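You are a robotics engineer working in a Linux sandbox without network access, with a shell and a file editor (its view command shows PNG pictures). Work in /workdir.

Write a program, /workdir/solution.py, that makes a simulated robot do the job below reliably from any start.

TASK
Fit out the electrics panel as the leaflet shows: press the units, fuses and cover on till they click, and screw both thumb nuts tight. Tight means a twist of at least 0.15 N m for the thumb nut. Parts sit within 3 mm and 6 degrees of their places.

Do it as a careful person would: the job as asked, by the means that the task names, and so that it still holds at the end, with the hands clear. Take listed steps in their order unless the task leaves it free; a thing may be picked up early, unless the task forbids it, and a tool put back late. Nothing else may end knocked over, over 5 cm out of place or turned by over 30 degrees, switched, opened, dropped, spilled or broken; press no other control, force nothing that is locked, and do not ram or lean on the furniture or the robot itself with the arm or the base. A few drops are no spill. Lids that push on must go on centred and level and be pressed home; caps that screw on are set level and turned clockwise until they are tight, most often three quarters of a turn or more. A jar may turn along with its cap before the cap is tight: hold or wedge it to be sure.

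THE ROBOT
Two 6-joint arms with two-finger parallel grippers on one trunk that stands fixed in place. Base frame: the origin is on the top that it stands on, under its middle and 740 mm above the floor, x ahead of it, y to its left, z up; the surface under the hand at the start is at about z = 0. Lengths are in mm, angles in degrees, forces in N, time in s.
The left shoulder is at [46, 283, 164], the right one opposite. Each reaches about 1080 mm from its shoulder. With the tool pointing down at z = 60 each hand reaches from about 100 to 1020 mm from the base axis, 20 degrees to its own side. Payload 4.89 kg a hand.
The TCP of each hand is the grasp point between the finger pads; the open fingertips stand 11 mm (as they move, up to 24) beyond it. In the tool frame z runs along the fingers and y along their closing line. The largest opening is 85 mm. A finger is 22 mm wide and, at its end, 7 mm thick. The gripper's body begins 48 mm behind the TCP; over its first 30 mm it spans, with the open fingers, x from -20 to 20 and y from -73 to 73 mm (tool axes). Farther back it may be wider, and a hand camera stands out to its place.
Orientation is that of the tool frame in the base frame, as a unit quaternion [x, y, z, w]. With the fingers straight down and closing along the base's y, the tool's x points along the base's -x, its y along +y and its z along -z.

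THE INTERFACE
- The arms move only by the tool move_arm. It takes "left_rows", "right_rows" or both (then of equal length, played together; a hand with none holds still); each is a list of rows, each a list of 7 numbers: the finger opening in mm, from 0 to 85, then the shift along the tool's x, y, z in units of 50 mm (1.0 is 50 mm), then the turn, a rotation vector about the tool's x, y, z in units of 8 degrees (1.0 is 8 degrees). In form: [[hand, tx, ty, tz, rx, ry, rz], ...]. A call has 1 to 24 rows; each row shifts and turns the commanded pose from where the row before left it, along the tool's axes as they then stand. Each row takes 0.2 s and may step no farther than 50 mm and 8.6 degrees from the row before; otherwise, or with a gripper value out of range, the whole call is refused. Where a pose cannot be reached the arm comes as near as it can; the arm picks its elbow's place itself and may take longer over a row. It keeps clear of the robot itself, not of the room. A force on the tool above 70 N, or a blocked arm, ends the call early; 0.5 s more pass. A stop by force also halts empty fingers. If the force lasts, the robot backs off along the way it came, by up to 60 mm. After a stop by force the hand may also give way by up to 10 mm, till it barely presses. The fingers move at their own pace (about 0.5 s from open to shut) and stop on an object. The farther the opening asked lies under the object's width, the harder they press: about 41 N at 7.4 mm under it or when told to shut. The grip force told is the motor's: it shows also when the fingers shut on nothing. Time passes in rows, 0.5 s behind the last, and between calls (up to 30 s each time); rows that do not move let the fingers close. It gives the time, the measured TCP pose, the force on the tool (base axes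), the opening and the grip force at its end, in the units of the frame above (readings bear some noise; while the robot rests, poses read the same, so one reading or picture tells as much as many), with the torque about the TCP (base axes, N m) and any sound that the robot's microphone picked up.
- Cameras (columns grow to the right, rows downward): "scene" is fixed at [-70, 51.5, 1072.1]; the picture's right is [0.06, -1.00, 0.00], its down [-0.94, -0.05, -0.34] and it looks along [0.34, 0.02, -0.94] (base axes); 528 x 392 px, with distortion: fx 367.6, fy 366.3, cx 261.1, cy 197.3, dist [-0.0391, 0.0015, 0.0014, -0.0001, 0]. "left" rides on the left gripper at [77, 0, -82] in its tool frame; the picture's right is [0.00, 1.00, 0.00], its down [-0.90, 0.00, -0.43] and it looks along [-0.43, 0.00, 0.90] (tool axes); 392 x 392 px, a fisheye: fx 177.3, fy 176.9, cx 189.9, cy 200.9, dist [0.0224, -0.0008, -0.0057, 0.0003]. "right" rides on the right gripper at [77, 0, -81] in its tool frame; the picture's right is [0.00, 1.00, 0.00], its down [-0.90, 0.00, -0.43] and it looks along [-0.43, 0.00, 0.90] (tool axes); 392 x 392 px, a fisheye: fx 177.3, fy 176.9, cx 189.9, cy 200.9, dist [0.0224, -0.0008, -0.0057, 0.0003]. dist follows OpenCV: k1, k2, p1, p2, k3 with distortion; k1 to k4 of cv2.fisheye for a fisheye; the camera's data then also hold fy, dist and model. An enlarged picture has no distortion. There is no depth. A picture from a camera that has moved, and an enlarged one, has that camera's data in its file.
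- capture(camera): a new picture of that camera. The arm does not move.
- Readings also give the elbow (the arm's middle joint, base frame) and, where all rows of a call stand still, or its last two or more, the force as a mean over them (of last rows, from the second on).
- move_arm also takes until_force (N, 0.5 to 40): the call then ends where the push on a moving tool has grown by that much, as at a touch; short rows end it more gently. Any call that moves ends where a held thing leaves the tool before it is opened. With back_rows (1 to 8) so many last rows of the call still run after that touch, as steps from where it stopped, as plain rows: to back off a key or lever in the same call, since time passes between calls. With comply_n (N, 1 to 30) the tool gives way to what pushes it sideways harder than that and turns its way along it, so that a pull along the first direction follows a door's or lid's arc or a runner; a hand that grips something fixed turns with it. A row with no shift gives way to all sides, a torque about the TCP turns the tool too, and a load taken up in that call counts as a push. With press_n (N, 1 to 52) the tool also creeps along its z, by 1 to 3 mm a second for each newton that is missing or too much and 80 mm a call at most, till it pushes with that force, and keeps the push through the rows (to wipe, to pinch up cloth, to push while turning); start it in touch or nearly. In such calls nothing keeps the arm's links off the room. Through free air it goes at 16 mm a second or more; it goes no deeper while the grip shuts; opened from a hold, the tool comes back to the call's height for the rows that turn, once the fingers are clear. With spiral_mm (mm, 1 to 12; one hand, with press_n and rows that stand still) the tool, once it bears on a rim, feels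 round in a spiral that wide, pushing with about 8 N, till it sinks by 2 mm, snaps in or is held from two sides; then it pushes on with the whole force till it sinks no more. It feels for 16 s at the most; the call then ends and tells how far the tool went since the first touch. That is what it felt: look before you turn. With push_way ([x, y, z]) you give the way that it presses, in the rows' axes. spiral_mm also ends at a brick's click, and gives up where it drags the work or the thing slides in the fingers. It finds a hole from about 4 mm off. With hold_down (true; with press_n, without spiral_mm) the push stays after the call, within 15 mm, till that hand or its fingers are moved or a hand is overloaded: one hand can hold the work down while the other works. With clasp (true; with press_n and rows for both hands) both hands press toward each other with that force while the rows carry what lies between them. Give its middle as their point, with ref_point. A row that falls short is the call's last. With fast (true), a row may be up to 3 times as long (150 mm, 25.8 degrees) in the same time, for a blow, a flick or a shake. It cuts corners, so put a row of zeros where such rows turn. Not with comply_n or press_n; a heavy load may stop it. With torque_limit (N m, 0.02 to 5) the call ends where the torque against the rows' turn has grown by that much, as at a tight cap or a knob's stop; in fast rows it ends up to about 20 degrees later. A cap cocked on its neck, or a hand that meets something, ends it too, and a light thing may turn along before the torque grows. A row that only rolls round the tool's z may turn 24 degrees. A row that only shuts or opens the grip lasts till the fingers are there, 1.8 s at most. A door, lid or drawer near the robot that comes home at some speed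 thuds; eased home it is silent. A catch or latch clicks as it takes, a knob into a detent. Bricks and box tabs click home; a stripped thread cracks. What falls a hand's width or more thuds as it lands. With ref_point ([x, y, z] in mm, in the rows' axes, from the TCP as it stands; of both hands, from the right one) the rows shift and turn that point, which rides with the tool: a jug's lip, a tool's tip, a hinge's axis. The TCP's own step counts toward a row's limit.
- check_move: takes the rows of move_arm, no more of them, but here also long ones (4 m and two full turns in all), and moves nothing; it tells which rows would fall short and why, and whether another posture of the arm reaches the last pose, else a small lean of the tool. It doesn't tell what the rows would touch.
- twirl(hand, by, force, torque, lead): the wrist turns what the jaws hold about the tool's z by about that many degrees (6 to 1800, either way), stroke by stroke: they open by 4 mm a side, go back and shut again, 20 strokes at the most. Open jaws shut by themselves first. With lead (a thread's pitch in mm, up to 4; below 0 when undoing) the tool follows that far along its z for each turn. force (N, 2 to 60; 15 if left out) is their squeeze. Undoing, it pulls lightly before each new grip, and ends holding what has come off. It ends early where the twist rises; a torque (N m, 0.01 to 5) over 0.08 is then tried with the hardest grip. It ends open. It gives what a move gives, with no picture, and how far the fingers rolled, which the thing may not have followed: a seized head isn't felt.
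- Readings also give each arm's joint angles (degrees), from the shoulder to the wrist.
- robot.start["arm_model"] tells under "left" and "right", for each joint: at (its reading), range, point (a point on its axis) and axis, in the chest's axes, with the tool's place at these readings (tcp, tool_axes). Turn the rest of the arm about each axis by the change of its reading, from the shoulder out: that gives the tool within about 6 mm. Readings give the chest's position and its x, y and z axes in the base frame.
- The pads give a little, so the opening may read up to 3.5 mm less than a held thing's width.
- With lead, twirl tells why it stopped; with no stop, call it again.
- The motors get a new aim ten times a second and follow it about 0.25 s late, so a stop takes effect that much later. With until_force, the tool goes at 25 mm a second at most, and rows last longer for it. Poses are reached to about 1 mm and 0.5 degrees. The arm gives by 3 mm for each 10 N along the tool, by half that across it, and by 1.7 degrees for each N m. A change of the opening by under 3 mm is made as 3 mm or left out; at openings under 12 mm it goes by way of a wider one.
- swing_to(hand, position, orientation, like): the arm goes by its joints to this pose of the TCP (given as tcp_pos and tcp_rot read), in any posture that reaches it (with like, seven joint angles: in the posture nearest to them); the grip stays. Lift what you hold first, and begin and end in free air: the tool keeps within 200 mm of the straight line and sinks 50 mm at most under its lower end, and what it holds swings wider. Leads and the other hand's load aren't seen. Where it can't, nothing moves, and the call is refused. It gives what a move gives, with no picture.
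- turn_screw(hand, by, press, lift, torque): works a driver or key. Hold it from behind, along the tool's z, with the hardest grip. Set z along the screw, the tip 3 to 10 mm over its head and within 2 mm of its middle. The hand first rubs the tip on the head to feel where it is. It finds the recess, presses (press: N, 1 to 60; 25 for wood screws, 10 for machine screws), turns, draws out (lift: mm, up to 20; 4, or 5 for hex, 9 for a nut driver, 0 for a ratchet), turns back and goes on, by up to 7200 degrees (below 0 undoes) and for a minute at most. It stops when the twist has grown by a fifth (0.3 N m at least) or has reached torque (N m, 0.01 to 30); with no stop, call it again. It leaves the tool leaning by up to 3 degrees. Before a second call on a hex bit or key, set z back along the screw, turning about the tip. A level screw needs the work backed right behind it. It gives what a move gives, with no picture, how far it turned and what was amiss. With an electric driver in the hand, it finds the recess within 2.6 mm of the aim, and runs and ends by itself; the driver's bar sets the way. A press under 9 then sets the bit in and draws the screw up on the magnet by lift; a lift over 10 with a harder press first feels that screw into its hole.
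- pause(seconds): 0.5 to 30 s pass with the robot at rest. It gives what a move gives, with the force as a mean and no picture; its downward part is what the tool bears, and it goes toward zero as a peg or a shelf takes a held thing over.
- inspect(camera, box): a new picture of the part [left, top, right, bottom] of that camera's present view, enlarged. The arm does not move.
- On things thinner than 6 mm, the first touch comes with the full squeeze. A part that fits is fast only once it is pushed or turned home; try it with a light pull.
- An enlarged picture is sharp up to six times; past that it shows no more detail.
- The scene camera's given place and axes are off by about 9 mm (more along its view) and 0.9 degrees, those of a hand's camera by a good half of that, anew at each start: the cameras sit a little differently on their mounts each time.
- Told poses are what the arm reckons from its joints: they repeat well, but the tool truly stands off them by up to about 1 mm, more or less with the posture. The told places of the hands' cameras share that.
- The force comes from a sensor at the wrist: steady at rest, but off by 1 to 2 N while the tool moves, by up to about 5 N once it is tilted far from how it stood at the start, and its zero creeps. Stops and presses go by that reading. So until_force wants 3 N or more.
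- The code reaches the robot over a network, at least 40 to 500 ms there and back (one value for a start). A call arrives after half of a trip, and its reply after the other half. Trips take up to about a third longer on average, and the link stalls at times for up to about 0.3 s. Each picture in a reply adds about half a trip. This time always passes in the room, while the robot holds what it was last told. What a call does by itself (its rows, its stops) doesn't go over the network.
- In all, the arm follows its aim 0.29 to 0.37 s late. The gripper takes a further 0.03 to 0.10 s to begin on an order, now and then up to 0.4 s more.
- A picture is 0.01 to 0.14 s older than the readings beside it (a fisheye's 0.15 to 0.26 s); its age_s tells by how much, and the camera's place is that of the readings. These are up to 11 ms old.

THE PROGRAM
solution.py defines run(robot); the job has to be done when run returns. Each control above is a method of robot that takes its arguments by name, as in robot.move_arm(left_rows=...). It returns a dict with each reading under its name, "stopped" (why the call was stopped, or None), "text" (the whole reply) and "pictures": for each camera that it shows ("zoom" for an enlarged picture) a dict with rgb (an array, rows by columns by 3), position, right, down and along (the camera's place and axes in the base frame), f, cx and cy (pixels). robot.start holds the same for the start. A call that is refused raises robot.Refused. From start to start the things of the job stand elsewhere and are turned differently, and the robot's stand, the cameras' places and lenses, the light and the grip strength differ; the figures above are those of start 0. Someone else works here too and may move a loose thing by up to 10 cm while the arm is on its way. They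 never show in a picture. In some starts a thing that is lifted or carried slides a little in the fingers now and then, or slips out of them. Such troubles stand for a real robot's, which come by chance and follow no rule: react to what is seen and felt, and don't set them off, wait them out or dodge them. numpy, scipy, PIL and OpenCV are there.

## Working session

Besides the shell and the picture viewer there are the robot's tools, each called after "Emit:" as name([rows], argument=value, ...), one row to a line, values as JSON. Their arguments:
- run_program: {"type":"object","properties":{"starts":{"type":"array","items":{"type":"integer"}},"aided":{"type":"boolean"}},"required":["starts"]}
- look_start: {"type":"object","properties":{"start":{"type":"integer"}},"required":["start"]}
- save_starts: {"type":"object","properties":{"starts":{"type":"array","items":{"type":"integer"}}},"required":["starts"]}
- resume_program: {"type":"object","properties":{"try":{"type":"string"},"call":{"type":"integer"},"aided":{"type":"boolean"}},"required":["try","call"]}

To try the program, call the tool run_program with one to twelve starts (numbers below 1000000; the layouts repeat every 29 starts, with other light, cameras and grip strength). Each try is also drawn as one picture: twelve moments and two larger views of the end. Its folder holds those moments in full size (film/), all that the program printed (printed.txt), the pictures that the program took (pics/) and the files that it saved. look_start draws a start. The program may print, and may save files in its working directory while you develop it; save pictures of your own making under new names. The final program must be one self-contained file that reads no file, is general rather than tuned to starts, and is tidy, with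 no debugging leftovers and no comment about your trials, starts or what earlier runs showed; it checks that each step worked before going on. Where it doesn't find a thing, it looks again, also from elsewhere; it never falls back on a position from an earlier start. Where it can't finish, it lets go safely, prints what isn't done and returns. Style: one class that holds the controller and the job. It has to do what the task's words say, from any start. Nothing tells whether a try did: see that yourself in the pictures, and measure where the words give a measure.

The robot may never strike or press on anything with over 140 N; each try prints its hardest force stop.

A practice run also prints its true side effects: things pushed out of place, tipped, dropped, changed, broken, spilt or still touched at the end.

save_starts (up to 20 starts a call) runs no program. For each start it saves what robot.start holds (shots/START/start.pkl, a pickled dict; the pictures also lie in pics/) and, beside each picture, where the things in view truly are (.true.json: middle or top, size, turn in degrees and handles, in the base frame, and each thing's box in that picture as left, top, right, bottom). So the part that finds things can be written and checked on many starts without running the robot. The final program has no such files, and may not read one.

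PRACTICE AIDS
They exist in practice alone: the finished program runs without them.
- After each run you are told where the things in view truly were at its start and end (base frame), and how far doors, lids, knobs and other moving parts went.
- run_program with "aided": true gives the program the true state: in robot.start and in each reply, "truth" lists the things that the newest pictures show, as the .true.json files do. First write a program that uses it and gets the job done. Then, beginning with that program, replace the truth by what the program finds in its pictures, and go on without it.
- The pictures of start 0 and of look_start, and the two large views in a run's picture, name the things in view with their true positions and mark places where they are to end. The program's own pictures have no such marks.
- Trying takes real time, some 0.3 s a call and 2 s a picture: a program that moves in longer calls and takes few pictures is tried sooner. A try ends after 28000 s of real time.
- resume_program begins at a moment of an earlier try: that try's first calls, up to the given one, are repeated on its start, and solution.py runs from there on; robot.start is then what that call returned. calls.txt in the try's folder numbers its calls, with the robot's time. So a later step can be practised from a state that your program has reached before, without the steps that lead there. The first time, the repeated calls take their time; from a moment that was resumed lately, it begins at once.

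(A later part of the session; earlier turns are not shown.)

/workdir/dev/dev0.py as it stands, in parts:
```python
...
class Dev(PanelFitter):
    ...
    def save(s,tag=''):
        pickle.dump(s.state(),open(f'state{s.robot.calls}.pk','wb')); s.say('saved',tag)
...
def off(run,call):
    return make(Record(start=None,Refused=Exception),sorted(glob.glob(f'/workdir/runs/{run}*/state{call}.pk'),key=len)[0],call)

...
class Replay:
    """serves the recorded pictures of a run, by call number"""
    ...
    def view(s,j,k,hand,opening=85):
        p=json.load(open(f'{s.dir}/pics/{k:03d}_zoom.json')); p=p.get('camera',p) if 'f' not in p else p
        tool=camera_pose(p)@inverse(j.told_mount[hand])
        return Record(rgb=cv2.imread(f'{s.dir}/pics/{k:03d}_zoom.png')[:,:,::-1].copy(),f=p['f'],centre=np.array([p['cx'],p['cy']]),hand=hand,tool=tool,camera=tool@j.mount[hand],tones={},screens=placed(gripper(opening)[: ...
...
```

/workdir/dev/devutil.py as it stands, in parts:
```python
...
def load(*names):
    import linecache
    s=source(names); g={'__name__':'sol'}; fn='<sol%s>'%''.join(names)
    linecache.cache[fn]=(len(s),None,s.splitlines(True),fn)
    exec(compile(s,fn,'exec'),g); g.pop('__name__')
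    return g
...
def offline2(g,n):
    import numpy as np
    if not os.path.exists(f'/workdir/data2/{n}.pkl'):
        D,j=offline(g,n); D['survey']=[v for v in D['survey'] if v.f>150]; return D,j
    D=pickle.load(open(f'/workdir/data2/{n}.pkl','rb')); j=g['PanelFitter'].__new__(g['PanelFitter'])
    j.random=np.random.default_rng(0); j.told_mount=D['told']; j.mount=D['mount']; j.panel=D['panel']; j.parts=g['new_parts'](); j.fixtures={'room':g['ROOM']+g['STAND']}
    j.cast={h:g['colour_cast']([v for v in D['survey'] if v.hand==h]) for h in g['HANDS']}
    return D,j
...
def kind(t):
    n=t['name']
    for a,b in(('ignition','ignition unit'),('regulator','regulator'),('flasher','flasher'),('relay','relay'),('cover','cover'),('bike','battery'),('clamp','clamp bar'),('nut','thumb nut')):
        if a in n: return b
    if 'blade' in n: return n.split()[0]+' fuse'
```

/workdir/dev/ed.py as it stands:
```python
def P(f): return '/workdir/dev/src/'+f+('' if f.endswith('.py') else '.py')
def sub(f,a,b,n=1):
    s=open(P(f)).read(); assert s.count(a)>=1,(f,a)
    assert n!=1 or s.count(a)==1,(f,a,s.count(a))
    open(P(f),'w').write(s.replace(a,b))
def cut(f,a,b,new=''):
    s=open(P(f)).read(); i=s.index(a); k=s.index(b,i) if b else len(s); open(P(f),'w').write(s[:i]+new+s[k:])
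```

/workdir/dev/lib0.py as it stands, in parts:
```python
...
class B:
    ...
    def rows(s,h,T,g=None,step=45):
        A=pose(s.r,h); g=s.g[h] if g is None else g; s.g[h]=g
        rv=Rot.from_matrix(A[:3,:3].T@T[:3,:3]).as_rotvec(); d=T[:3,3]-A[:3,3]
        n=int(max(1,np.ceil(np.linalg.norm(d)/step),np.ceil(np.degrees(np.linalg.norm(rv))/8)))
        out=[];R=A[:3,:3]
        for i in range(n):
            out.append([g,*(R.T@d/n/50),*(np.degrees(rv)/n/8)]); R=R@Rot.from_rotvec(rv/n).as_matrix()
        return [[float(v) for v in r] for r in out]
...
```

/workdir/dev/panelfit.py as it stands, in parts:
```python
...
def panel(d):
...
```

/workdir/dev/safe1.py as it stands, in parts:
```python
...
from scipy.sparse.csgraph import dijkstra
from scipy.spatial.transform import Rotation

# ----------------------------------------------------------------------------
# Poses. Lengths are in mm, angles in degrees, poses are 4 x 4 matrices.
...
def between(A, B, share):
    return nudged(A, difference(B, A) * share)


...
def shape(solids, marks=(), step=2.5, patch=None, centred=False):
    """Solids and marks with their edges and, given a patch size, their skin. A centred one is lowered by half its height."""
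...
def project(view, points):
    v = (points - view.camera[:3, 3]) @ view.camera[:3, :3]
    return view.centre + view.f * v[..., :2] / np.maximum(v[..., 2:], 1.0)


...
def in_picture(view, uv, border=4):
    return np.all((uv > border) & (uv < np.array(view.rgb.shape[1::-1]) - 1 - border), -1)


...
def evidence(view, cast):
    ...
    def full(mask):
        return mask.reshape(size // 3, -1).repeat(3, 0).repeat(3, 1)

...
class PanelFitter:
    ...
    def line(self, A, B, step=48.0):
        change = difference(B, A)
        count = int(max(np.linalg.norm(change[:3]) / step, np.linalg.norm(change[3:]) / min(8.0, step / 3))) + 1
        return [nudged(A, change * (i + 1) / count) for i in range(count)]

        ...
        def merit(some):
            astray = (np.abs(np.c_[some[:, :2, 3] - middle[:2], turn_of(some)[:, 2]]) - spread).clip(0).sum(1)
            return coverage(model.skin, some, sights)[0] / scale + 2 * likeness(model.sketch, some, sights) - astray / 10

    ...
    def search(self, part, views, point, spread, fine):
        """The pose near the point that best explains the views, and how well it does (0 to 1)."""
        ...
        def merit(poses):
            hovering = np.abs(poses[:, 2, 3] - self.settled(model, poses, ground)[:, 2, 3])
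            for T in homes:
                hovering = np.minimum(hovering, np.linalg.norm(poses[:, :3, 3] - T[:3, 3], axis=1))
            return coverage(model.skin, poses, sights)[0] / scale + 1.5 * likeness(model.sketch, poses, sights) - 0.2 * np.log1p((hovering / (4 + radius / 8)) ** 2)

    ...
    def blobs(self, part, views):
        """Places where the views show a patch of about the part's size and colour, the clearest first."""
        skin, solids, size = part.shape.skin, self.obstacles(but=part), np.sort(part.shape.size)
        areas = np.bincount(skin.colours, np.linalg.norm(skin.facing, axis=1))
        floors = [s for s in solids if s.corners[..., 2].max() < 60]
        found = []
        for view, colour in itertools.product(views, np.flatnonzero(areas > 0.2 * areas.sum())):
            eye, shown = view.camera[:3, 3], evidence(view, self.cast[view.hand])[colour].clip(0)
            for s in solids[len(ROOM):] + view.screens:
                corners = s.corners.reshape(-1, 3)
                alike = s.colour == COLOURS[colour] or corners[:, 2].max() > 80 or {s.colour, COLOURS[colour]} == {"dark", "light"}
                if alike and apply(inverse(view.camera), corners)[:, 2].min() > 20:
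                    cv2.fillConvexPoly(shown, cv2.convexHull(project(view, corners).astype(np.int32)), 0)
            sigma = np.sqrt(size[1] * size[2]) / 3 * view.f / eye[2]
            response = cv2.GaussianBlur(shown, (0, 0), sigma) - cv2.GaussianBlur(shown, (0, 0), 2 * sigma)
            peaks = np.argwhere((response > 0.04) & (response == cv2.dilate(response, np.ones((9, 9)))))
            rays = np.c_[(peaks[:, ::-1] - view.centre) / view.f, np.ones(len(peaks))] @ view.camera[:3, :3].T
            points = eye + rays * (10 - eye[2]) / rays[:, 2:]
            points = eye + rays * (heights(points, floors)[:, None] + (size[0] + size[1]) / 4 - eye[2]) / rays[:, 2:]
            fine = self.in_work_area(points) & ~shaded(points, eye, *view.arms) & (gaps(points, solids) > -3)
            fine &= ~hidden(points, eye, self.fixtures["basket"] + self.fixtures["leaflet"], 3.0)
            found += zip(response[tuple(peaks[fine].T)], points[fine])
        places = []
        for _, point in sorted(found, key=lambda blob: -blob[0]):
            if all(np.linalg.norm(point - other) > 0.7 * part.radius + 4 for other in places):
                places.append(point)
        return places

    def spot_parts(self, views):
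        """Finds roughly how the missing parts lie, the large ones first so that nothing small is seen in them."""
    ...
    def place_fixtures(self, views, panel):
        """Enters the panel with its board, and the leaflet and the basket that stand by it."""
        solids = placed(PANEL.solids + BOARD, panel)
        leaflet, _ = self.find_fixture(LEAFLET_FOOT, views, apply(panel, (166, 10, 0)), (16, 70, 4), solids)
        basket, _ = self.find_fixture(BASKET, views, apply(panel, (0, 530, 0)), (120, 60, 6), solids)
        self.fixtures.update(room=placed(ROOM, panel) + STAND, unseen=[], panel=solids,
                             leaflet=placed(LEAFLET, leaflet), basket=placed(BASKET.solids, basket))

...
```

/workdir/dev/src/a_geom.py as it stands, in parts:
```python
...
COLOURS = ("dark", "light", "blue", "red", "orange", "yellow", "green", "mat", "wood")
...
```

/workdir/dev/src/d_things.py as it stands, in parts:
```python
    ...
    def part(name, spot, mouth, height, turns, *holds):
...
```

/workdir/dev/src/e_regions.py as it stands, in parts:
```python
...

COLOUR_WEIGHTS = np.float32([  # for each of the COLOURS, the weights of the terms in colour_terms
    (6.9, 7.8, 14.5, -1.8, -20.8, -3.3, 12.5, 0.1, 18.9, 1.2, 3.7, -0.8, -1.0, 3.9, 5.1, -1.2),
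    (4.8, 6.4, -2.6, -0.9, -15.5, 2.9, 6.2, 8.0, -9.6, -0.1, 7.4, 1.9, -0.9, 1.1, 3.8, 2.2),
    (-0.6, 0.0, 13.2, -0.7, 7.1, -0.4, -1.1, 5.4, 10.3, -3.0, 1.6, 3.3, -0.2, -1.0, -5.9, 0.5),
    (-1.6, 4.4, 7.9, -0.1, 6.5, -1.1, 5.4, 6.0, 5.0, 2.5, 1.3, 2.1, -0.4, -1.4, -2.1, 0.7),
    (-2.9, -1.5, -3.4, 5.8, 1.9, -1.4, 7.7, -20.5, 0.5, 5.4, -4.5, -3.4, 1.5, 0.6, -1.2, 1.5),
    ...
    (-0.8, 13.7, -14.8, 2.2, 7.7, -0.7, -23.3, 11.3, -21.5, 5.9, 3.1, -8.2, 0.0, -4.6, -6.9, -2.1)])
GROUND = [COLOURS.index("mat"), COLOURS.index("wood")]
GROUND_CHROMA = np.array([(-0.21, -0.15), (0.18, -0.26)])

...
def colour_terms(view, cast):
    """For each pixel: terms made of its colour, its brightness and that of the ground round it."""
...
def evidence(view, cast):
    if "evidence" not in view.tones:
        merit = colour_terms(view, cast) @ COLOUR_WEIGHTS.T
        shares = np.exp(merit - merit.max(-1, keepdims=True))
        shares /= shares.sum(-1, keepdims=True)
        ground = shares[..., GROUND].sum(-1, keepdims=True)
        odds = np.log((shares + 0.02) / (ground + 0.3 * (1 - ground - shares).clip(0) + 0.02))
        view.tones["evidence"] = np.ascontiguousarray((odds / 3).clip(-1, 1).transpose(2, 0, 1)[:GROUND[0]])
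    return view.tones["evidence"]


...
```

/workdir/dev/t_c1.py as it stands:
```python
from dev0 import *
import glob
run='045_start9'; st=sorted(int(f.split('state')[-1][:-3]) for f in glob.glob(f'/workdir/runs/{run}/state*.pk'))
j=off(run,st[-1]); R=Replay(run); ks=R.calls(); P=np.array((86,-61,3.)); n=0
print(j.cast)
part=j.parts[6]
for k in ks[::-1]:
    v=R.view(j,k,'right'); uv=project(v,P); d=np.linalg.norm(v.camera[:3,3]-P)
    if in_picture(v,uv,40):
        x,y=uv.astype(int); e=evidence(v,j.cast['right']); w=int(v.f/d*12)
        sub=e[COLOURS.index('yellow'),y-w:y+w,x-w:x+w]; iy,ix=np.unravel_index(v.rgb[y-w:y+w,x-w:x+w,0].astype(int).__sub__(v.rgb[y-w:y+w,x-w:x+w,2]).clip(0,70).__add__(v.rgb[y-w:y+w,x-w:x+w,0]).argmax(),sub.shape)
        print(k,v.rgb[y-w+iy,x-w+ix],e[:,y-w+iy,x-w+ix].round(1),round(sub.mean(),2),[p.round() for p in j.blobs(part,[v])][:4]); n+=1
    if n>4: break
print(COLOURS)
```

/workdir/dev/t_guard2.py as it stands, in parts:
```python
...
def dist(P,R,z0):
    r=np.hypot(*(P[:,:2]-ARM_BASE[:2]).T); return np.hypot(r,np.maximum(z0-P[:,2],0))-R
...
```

```bash
cd /workdir/dev; cp src/e_regions.py /tmp/e_regions_old.py; cat > t_train2.py <<'EOF'
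from devutil import *
from scipy.optimize import minimize
G=load('a','e'); globals().update(G); np.set_printoptions(suppress=True,precision=2,linewidth=200)
R=np.vstack([np.load(f'/workdir/data/pix{i}.npy') for i in(0,1)]); rs=np.random.default_rng(0)
y=R[:,5].astype(int); idx=np.concatenate([rs.choice(np.flatnonzero((y==k)&((R[:,6]==0)|(rs.random(len(y))<.25)|(k>6))),m) for k,m in enumerate([22000,16000,6000,5000,8000,7000,5000,22000,26000])])
R=R[idx]; y=y[idx]
M=np.array([[1, 0, 1 / 3], [-1, -1, 1 / 3], [0, 1, 1 / 3]])
def feats(R,aug,share):
    c=R[:,:3].astype(float)+[0,0,4.7]; lit=R[:,2]-R[:,3]
    cast=rs.normal(0,.06,(len(R),3))*[1,1,0]
    rgb=np.exp((c+cast)@np.linalg.inv(M))-12
    g=np.where(rs.random(len(R))<share,np.exp(rs.uniform(0,1,len(R))*(0.45-lit).clip(0,.7)),1)
    c2=np.log((rgb*g[:,None]).clip(0,255)+12)@M-cast-[0,0,4.7]; c2=np.where((g>1)[:,None],c2,R[:,:3]); lit=lit+np.log(g)*.92
    u,v,b,d=(np.c_[c2,c2[:,2]-lit]+aug*rs.normal(0,1,(len(R),4))*[.02,.02,.1,.05]).T; s=np.hypot(u,v)
    return np.c_[np.ones(len(u)),u,v,b,s,d,u*u,u*v,v*v,u*b,v*b,s*b,b*b,u*d,v*d,d*d]
def train(F,y,lam=2e-6):
    Y1=np.eye(9)[y]*.99+.01/9
    def f(w):
        W=w.reshape(-1,9); a=F@W; a-=a.max(1,keepdims=True); p=np.exp(a); z=p.sum(1,keepdims=True); p/=z
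        return -(Y1*(a-np.log(z))).sum()/len(y)+lam*w@w,(F.T@(p-Y1)).ravel()/len(y)+2*lam*w
    return minimize(f,np.zeros(F.shape[1]*9),jac=True,method='L-BFGS-B',options=dict(maxiter=500)).x.reshape(-1,9)
print('lit',np.percentile(R[:,2]-R[:,3],[1,10,50,90,99]))
for k in (4,5): print(COLOURS[k],np.percentile(R[y==k,:4],[2,50,98],axis=0))
W=train(feats(R,1,.3),y); W-=W.mean(1,keepdims=True)
for name,w in (('old',COLOUR_WEIGHTS.T),('new',W)):
    for sh in (0,1):
        p=(feats(R,0,sh)@w).argmax(1); print(name,sh,np.array([(p[y==k]==k).mean() for k in range(9)]))
np.save('/tmp/W.npy',W)
from dev0 import off,Replay
j=off('045_start9',512); v=Replay('045_start9').view(j,1547,'right'); x,yy=project(v,np.array((86,-61,3.))).astype(int); t=colour_terms(v,j.cast['right'])[yy-12:yy+12,x-12:x+12].reshape(-1,16)
t=t[np.argsort(-t[:,3])[:60]]; t=t[np.argsort(t[:,2])[:30]].mean(0); print(t[[1,2,3,5]]); 
for w in (COLOUR_WEIGHTS.T,W): p=np.exp(t@w); print(p/p.sum())
EOF
python t_train2.py
```

```text
lit [-0.57 -0.26  0.04  0.35  0.63]
orange [[-0.06 -0.96 -0.44 -0.67]
 [ 0.37 -0.48  0.44  0.16]
 [ 0.68  0.02  0.86  0.61]]
yellow [[-0.11 -1.61 -0.53 -0.58]
 [ 0.15 -0.88  0.42  0.33]
 [ 0.28 -0.29  0.76  0.66]]
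old 0 [0.95 0.89 0.99 1.   0.78 0.98 0.98 0.99 0.99]
old 1 [0.93 0.86 0.94 0.99 0.78 0.92 0.98 0.99 0.97]
new 0 [0.95 0.89 0.99 1.   0.7  0.99 0.98 0.99 0.99]
new 1 [0.94 0.87 0.98 0.99 0.69 0.94 0.98 0.99 0.98]Traceback (most recent call last):
  File "/workdir/dev/t_train2.py", line 30, in <module>
    j=off('045_start9',512); v=Replay('045_start9').view(j,1547,'right'); x,yy=project(v,np.array((86,-61,3.))).astype(int); t=colour_terms(v,j.cast['right'])[yy-12:yy+12,x-12:x+12].reshape(-1,16)
                                                                               ^^^^^^^
NameError: name 'project' is not defined. Did you mean: 'property'?
```

```bash
cd /workdir/dev; cat > t_c2.py <<'EOF'
from dev0 import *
np.set_printoptions(precision=2)
W=np.load('/tmp/W.npy')
j=off('045_start9',512)
for k in (1547,1517):
  v=Replay('045_start9').view(j,k,'right'); x,yy=project(v,np.array((86,-61,3.))).astype(int); t=colour_terms(v,j.cast['right'])[yy-12:yy+12,x-12:x+12].reshape(-1,16)
  t=t[np.argsort(-t[:,3])[:60]]; t=t[np.argsort(t[:,2])[:30]].mean(0); print(t[[1,2,3,5]]); 
  for w in (COLOUR_WEIGHTS.T,W): p=np.exp(t@w); print(p/p.sum())
print(j.cast)
EOF
python t_c2.py
```

```text
[-0.05 -0.14  0.78  0.31]
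[0.   0.14 0.01 0.   0.55 0.05 0.   0.11 0.13]
[0.01 0.21 0.01 0.   0.46 0.08 0.   0.12 0.11]
[-0.08 -0.15  0.81  0.31]
[0.   0.06 0.01 0.   0.58 0.1  0.01 0.17 0.08]
[0.   0.1  0.02 0.   0.49 0.15 0.01 0.17 0.07]
{'left': array([ 0.06, -0.03]), 'right': array([ 0.08, -0.07])}
```

```bash
cd /workdir/dev; python - <<'EOF'
s=open('t_train2.py').read()
s=s[:s.index('from dev0 import off')]
s=s.replace("    g=np.where(","    sheen=np.isin(y,(2,3,5,6))*(rs.random(len(R))<share*np.where(y==5,.9,.45))*rs.uniform(0,1.4,len(R))*((np.exp(lit+4.7)-12).clip(1)/255)**2.2\n    rgb=255*((rgb.clip(0)/255)**2.2+sheen[:,None])**(1/2.2)\n    g=np.where(")
s=s.replace("np.where((g>1)[:,None]","np.where(((g>1)|(sheen>0))[:,None]")
s=s.replace("for k in (4,5): print","for k in (): print")
open('t_train2.py','w').write(s)
EOF
python t_train2.py; python t_c2.py
```

```text
lit [-0.57 -0.26  0.04  0.35  0.63]
old 0 [0.95 0.89 0.99 1.   0.78 0.98 0.98 0.99 0.99]
old 1 [0.93 0.86 0.91 0.89 0.78 0.72 0.86 0.99 0.97]
new 0 [0.95 0.89 0.99 1.   0.68 0.99 0.97 0.99 0.99]
new 1 [0.94 0.87 0.95 0.94 0.69 0.78 0.9  0.99 0.98]
[-0.05 -0.14  0.78  0.31]
[0.   0.14 0.01 0.   0.55 0.05 0.   0.11 0.13]
[0.01 0.19 0.01 0.   0.44 0.13 0.01 0.1  0.11]
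[-0.08 -0.15  0.81  0.31]
[0.   0.06 0.01 0.   0.58 0.1  0.01 0.17 0.08]
[0.   0.09 0.02 0.   0.47 0.2  0.02 0.14 0.07]
{'left': array([ 0.06, -0.03]), 'right': array([ 0.08, -0.07])}
```

```bash
cd /workdir/dev; grep -n "def offline2" -A12 devutil.py; cat > t_spot2.py <<'EOF'
from devutil import *
G=load(); globals().update(G); np.set_printoptions(suppress=True,precision=1,linewidth=200); Q={}
class J(PanelFitter):
    def note_spot(s,part,q): part.q=q
for n in map(int,sys.argv[1:]):
    D,j=offline2(G,n); j.__class__=J; V=[v for v in D['survey'] if v.f>150]
    for v in V: v.before=None
    j.place_fixtures(V,between(j.panel['left'],j.panel['right'],.5))
    j.spot_parts(V)
    for p in j.parts:
        ts=[t for t in D['truth'] if kind(t)==p.name]; dist=lambda T:min(np.linalg.norm(T[:3,3]-t['centre']) for t in ts)
        if p.pose is None or dist(p.pose)>max(6,p.radius*.4): print(n,p.name,p.pose is not None and round(dist(p.pose)),round(p.q,2))
        else: Q.setdefault(p.name,[]).append(p.q)
print(' '.join(f'{k[:7]} {min(v):.2f}/{np.median(v):.2f}' for k,v in Q.items()))
EOF
(python t_spot2.py 0 1 2 3 4 5 6 7 8 9 10 > /tmp/o1 2>&1 &  python t_spot2.py 11 12 13 14 15 16 17 18 19 21 25 > /tmp/o2 2>&1; wait); cat /tmp/o1 /tmp/o2
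```

```text
46:def offline2(g,n):
47-    import numpy as np
48-    if not os.path.exists(f'/workdir/data2/{n}.pkl'):
49-        D,j=offline(g,n); D['survey']=[v for v in D['survey'] if v.f>150]; return D,j
50-    D=pickle.load(open(f'/workdir/data2/{n}.pkl','rb')); j=g['PanelFitter'].__new__(g['PanelFitter'])
51-    j.random=np.random.default_rng(0); j.told_mount=D['told']; j.mount=D['mount']; j.panel=D['panel']; j.parts=g['new_parts'](); j.fixtures={'room':g['ROOM']+g['STAND']}
52-    j.cast={h:g['colour_cast']([v for v in D['survey'] if v.hand==h]) for h in g['HANDS']}
53-    return D,j
54-def starts(): return sorted(int(os.path.basename(f)[:-4]) for f in glob.glob('/workdir/data/*.pkl'))
55-def draw(g,items,v,k=2):
56-    import cv2,numpy as np
57-    im=cv2.resize(v.rgb,None,fx=k,fy=k,interpolation=cv2.INTER_CUBIC)
58-    for model,T in items:
3 flasher 115 0.6
3 relay 649 0.44
3 thumb nut False 0.3
ignitio 0.86/1.02 regulat 0.42/0.57 flasher 0.53/0.75 relay 0.85/1.02 red fus 0.73/0.91 blue fu 0.69/0.98 yellow  0.52/0.94 green f 0.64/0.82 cover 0.87/1.03 battery 0.68/0.89 clamp b 0.90/0.96 thumb n 0.75/1.16
15 flasher 11 0.67
18 thumb nut 8 0.84
19 thumb nut 8 1.3
ignitio 0.93/1.06 regulat 0.43/0.63 flasher 0.64/0.85 relay 0.77/0.99 red fus 0.61/0.98 blue fu 0.62/0.87 yellow  0.62/0.95 green f 0.71/0.87 cover 0.93/1.03 battery 0.62/0.73 clamp b 0.87/0.96 thumb n 0.83/1.17
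```

```bash
cd /workdir/dev; python - <<'EOF'
import numpy as np
from ed import *
W=np.load('/tmp/W.npy')
txt=',\n'.join('    (%s)'%(', '.join('%.1f'%x for x in w)) for w in W.T).replace('-0.0,','0.0,')
s=open('src/e_regions.py').read(); a=s.index('\n',s.index('COLOUR_WEIGHTS = '))+1; b=s.index('])\nGROUND =')
open('src/e_regions.py','w').write(s[:a]+txt+s[b:])
sub('e_regions','''        merit = colour_terms(view, cast) @ COLOUR_WEIGHTS.T
        shares = np.exp(merit - merit.max(-1, keepdims=True))
        shares /= shares.sum(-1, keepdims=True)
''','''        terms = colour_terms(view, cast)
        shares = softmax(terms @ COLOUR_WEIGHTS.T, -1)
        shares[..., WARM] += shares[..., WARM[::-1]] * (terms[..., 4:5] < 0.35)
''')
sub('e_regions','''GROUND_CHROMA =''','''WARM = [COLOURS.index("orange"), COLOURS.index("yellow")]  # these look alike where they shine and so are pale
GROUND_CHROMA =''')
sub('a_geom','from scipy.spatial.transform import Rotation\n','from scipy.spatial.transform import Rotation\nfrom scipy.special import softmax\n')
EOF
(python t_spot2.py 0 1 2 3 4 5 6 7 8 9 10 > /tmp/o1 2>&1 &  python t_spot2.py 11 12 13 14 15 16 17 18 19 21 25 > /tmp/o2 2>&1; wait); cat /tmp/o1 /tmp/o2; ls -la ../data2/3.pkl; grep -h "spot" ../runs/045_start3/log.txt | head -5; python t_c1.py
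```

```text
0 green fuse 6 0.63
1 flasher 93 0.6
1 relay 315 0.49
1 thumb nut 400 0.32
3 flasher 114 0.62
3 relay 650 0.45
3 thumb nut False 0.3
ignitio 0.83/1.02 regulat 0.42/0.55 flasher 0.53/0.65 relay 0.87/1.02 red fus 0.74/0.93 blue fu 0.75/0.96 yellow  0.64/0.94 cover 0.89/1.05 battery 0.69/0.87 clamp b 0.89/0.95 thumb n 0.75/1.15 green f 0.72/0.82
13 blue fuse 7 0.81
18 thumb nut 7 0.85
19 thumb nut 7 1.35
ignitio 0.99/1.07 regulat 0.45/0.60 flasher 0.61/0.82 relay 0.79/0.99 red fus 0.62/0.94 blue fu 0.58/0.92 yellow  0.66/0.98 green f 0.71/0.88 cover 0.87/1.06 battery 0.62/0.78 clamp b 0.87/0.96 thumb n 0.84/1.20
-rw-r--r-- 1 agent agent 7630899 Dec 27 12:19 ../data2/3.pkl
[65 78s] spot cover 1.09 [ 234.9 -401.9   30.3] err 10
[96 150s] spot ignition unit 1.23 [ 438.7 -350.7   48.8] err 3
[181 299s] spot regulator NONE
[212 340s] spot battery 0.62 [433.4 154.   58.4] err 11
[212 340s] spot regulator NONE
{'left': array([ 0.1, -0. ]), 'right': array([ 0.1, -0.1])}
1547 [255 243 190] [-1.  -0.4 -0.9 -1.   0.2  0.2 -0.9] -0.12 [array([ 90., -63.,   6.]), array([ 347., -245.,   18.]), array([ 434., -335.,   18.])]
1542 [255 246 185] [-1.  -0.6 -0.9 -1.   0.4  0.4 -0.8] -0.04 [array([ 91., -64.,   6.])]
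1517 [255 249 189] [-1.  -0.6 -0.9 -1.   0.3  0.3 -0.9] -0.03 [array([ 90., -63.,   6.]), array([ 348., -238.,   18.]), array([ 341., -267.,   18.]), array([ 318., -231.,   18.])]
1513 [255 247 184] [-1.  -0.7 -0.9 -1.   0.4  0.4 -0.8] 0.08 [array([ 92., -66.,   6.])]
1487 [255 248 188] [-1.  -0.7 -0.9 -1.   0.3  0.3 -0.9] -0.06 [array([ 91., -62.,   6.]), array([ 414., -311.,   18.]), array([ 349., -244.,   18.]), array([ 319., -233.,   18.])]
('dark', 'light', 'blue', 'red', 'orange', 'yellow', 'green', 'mat', 'wood')
```

```bash
cd /workdir/dev; cat > t_c3.py <<'EOF'
from devutil import *
G=load(); globals().update(G); np.set_printoptions(suppress=True,precision=2,linewidth=200); rows=[]
for n in (1,3,10):
    D,j=offline2(G,n); V=[v for v in D['survey'] if v.f>150]; j.place_fixtures(V,between(j.panel['left'],j.panel['right'],.5))
    t=[t for t in D['truth'] if kind(t)=='flasher'][0]; P=np.array(t['centre']); p=j.parts[2]
    for q in j.parts[:2]:
        for pt in j.blobs(q,V)[:1]: q.pose=j.search(q,V,pt,3+q.radius/4,False)[0]
    print(n,P,[(pt.round(),round(j.search(p,V,pt,3+p.radius/4,False)[1],2)) for pt in j.blobs(p,V)[:5]])
    row=[]
    for v in V:
        uv=project(v,P); r=int(v.f/np.linalg.norm(v.camera[:3,3]-P)*110)
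        if in_picture(v,uv,20):
            x,y=uv.astype(int)+200; e=np.uint8(evidence(v,j.cast[v.hand])[4]*127+127)
            for im in (v.rgb,np.dstack([e]*3)): row.append(cv2.resize(cv2.copyMakeBorder(im,200,200,200,200,0)[y-r:y+r,x-r:x+r],(220,220)))
    rows.append(np.hstack((row*3)[:6]))
cv2.imwrite('/tmp/a.png',np.vstack(rows)[:,:,::-1])
EOF
python t_c3.py
```

```text
1 [ 328. -307.   27.] [(array([ 325., -215.,   27.]), np.float64(-0.13)), (array([176.,  59.,  15.]), np.float64(0.23)), (array([235., 170.,  27.]), np.float64(0.34)), (array([ 237., -150.,   27.]), np.float64(0.47)), (array([ 341., -313.,   15.]), np.float64(0.6))]
3 [ 349. -509.   27.] [(array([ 377., -395.,   27.]), np.float64(0.6)), (array([251., 235.,  15.]), np.float64(0.22)), (array([152., 237.,  15.]), np.float64(0.18)), (array([ 437., -379.,   37.]), np.float64(0.53)), (array([ 437., -402.,   27.]), np.float64(0.47))]
10 [ 305. -447.   15.] [(array([ 360., -300.,   27.]), np.float64(0.53)), (array([281., 160.,  27.]), np.float64(0.22)), (array([145., 241.,  15.]), np.float64(0.14)), (array([ 190., -181.,   27.]), np.float64(0.44)), (array([ 311., -440.,   15.]), np.float64(0.8))]
```

View /tmp/a.png

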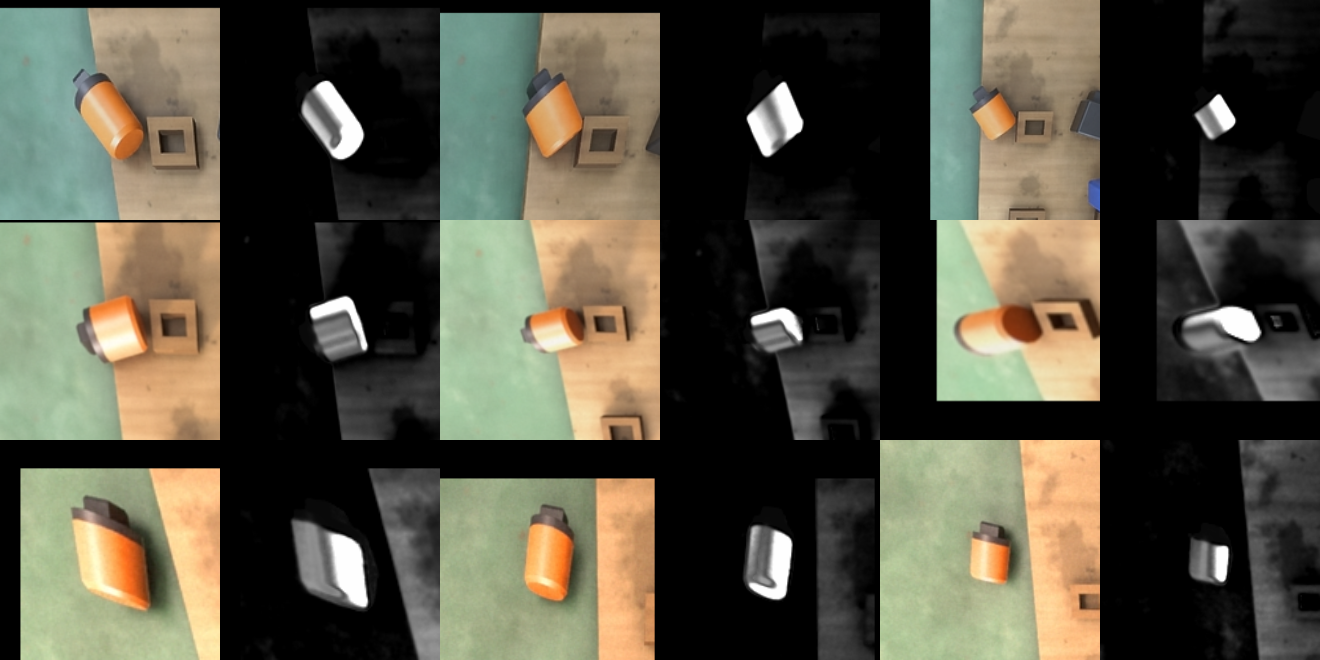

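```bash
cd /workdir/dev; cat > t_c4.py <<'EOF'
import numpy as np, cv2
R=np.vstack([np.load(f'/workdir/data/pix{i}.npy') for i in(0,1)]); y=R[:,5].astype(int)
cols=[(0,0,0),(200,200,200),(255,0,0),(0,0,255),(0,128,255),(0,220,220),(0,200,0),(120,160,90),(60,100,150)]
ims=[]
for ks in ((4,),(5,3),(7,8)):
    im=np.full((500,500,3),255,np.uint8)
    for k in ks:
        r=R[y==k]; r=r[np.random.default_rng(0).choice(len(r),4000)]
        for u,v in r[:,:2]: cv2.circle(im,(int(170+u*250),int(100-v*250)),1,cols[k])
    cv2.line(im,(170,0),(170,499),0);cv2.line(im,(0,100),(499,100),0); ims.append(im)
cv2.imwrite('/tmp/a.png',np.hstack(ims))
for n in np.unique(R[:,7]):
    r=R[(y==4)&(R[:,7]==n)]
    if len(r): print(int(n),len(r),np.percentile(r[:,0],[10,50,90]).round(2),end=' | ')
EOF
python t_c4.py
```

```text
0 292 [0.51 0.56 0.61] | 1 1205 [0.14 0.3  0.62] | 2 1661 [0.24 0.49 0.65] | 3 1616 [-0.06  0.09  0.58] | 4 325 [0.44 0.54 0.6 ] | 5 1258 [0.16 0.34 0.6 ] | 7 1354 [0.18 0.41 0.6 ] | 9 1299 [-0.05  0.09  0.66] | 10 1165 [-0.02  0.05  0.36] | 12 1512 [0.29 0.5  0.65] | 14 1284 [-0.01  0.3   0.65] | 16 1173 [0.29 0.47 0.68] | 21 1045 [-0.04  0.08  0.44] | 
```

View /tmp/a.png

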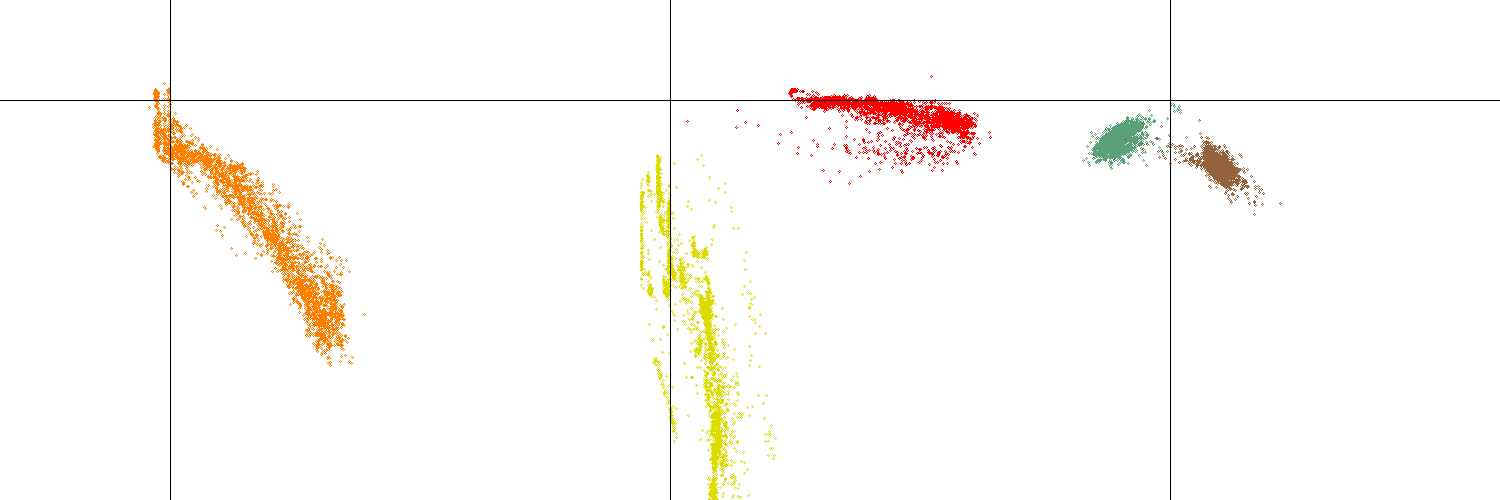

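```bash
cd /workdir/dev; python - <<'EOF'
from ed import *
sub('n_look','''            found += zip(response[tuple(peaks[fine].T)], points[fine])''','''            found += zip(response[tuple(peaks[fine].T)] * (0.3 if COLOURS[colour] == "dark" and colour != areas.argmax() else 1), points[fine])''')
EOF
(python t_spot2.py 0 1 2 3 4 5 6 7 8 9 10 > /tmp/o1 2>&1 &  python t_spot2.py 11 12 13 14 15 16 17 18 19 21 25 > /tmp/o2 2>&1; wait); cat /tmp/o1 /tmp/o2; sed -n 1,200p src/a_geom.py | grep -n -A14 -E "^def (solid|placed|gaps|heights|hidden|separation)\(" | cut -d- -f2- | head -120
```

```text
0 green fuse 6 0.63
ignitio 0.79/1.05 regulat 0.42/0.55 flasher 0.57/0.70 relay 0.87/1.02 red fus 0.74/0.93 blue fu 0.75/0.96 yellow  0.64/0.94 cover 0.89/1.05 battery 0.69/0.87 clamp b 0.89/0.95 thumb n 0.72/1.15 green f 0.72/0.82
13 blue fuse 7 0.81
15 flasher 10 0.66
18 thumb nut 7 0.85
19 thumb nut 7 1.35
ignitio 0.99/1.07 regulat 0.45/0.60 flasher 0.60/0.82 relay 0.79/0.99 red fus 0.62/0.94 blue fu 0.58/0.92 yellow  0.66/0.98 green f 0.71/0.88 cover 0.87/1.06 battery 0.62/0.78 clamp b 0.87/0.96 thumb n 0.84/1.20
104:def solid(colour, rings, at=(0, 0), sides=4, rounding=0.0, chamfer=0.0):
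    """A convex solid through level rings (z, size along x, size along y), bottom to top."""
    low, high = rings[0][0] + rounding, rings[-1][0] - rounding
    levels = [at + outline(sides) * (np.array(size) / 2 - rounding) for _, *size in rings]
    if chamfer:
        levels = [np.array([p[k] + chamfer * unit(p[(k + way) % sides] - p[k]) for k in range(sides) for way in (-1, 1)])
                  for p in levels]
    corners = np.array([np.insert(level, 2, np.clip(ring[0], low, high), axis=1) for level, ring in zip(levels, rings)])
    walls = unit(np.cross(np.roll(corners, -1, 1)[:-1] - corners[:-1], corners[1:] - corners[:-1]))
    normals = np.vstack([walls.reshape(-1, 3), -Z, Z])
    offsets = (corners.reshape(-1, 3) @ normals.T).max(0) + rounding
    return Record(colour=colour, corners=corners, walls=walls, rounding=rounding, normals=normals, offsets=offsets)


def box(colour, size, z, at=(0, 0), rounding=0.0):
-
132:def placed(solids, T):
    """The solids as they stand at T."""
    R = T[:3, :3]
    return [Record(colour=s.colour, corners=apply(T, s.corners), walls=s.walls @ R.T, rounding=s.rounding,
                   normals=s.normals @ R.T, offsets=s.offsets + s.normals @ R.T @ T[:3, 3]) for s in solids]


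139:def gaps(points, solids):
    """How far each point is at least from the nearest solid; below 0 inside one."""
    if not solids:
        return np.full(points.shape[:-1], np.inf)
    firsts = np.cumsum([0] + [len(s.offsets) for s in solids[:-1]])
    heights = points @ np.vstack([s.normals for s in solids]).T - np.concatenate([s.offsets for s in solids])
    return np.maximum.reduceat(heights, firsts, axis=-1).min(-1)


148:def separation(solids, poses, others):
    """For each pose of the solids: how far they are at least from the others."""
    def beyond(faces, T, bodies):
        planes = np.float32(np.vstack([s.normals for s in faces]) @ T[:, :3].transpose(2, 1, 0))
        planes[3] -= np.concatenate([s.offsets for s in faces])[:, None]
        rise = np.array([np.tensordot(np.float32(s.corners.reshape(-1, 3)), planes[:3], 1).min(0) - s.rounding for s in bodies])
        cuts = np.cumsum([len(s.offsets) for s in faces[:-1]], dtype=int)
        return np.array([some.max(1) for some in np.split(rise + planes[3], cuts, axis=1)])

    def edge_ways(s):
        return unit(np.vstack([np.diff(s.corners[-1, :s.corners.shape[1] // 2 + 1], axis=0), s.corners[1, 0] - s.corners[0, 0]]))

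    def across_edges(mine, T, theirs):
        R = T[:, :3, :3]
        axes = unit(np.cross((edge_ways(mine) @ R.swapaxes(1, 2))[:, :, None], edge_ways(theirs)) + 1e-5 * Z).reshape(len(T), -1, 3)
-
179:def heights(points, solids):
    """How high the level tops of the solids are under the points; the table's is 0."""
    result = np.zeros(points.shape[:-1])
    for s in solids:
        top = s.corners[..., 2].max() + s.rounding
        if top > 4 and s.normals[:, 2].max() > 0.99:
            upright = np.abs(s.normals[:, 2]) < 0.5
            over = (points[..., :2] @ s.normals[upright, :2].T < s.offsets[upright] - 0.7).all(-1)
            result = np.maximum(result, over * top)
    return result


0.3):
    """Which points the solids, grown by the margin, hide from the eye."""
    result = np.zeros(len(points), bool)
    rays = eye - points
    for s in solids:
        rate = rays @ s.normals.T
        rate = np.where(np.abs(rate) < 1e-9, 1e-9, rate)
        cross = (s.offsets + margin - 0.35 * s.rounding - points @ s.normals.T) / rate
        enter = np.where(rate < 0, cross, 0).max(1)
        result |= np.maximum(enter, 0) < np.where(rate > 0, cross, 1).min(1).clip(None, 1)
```

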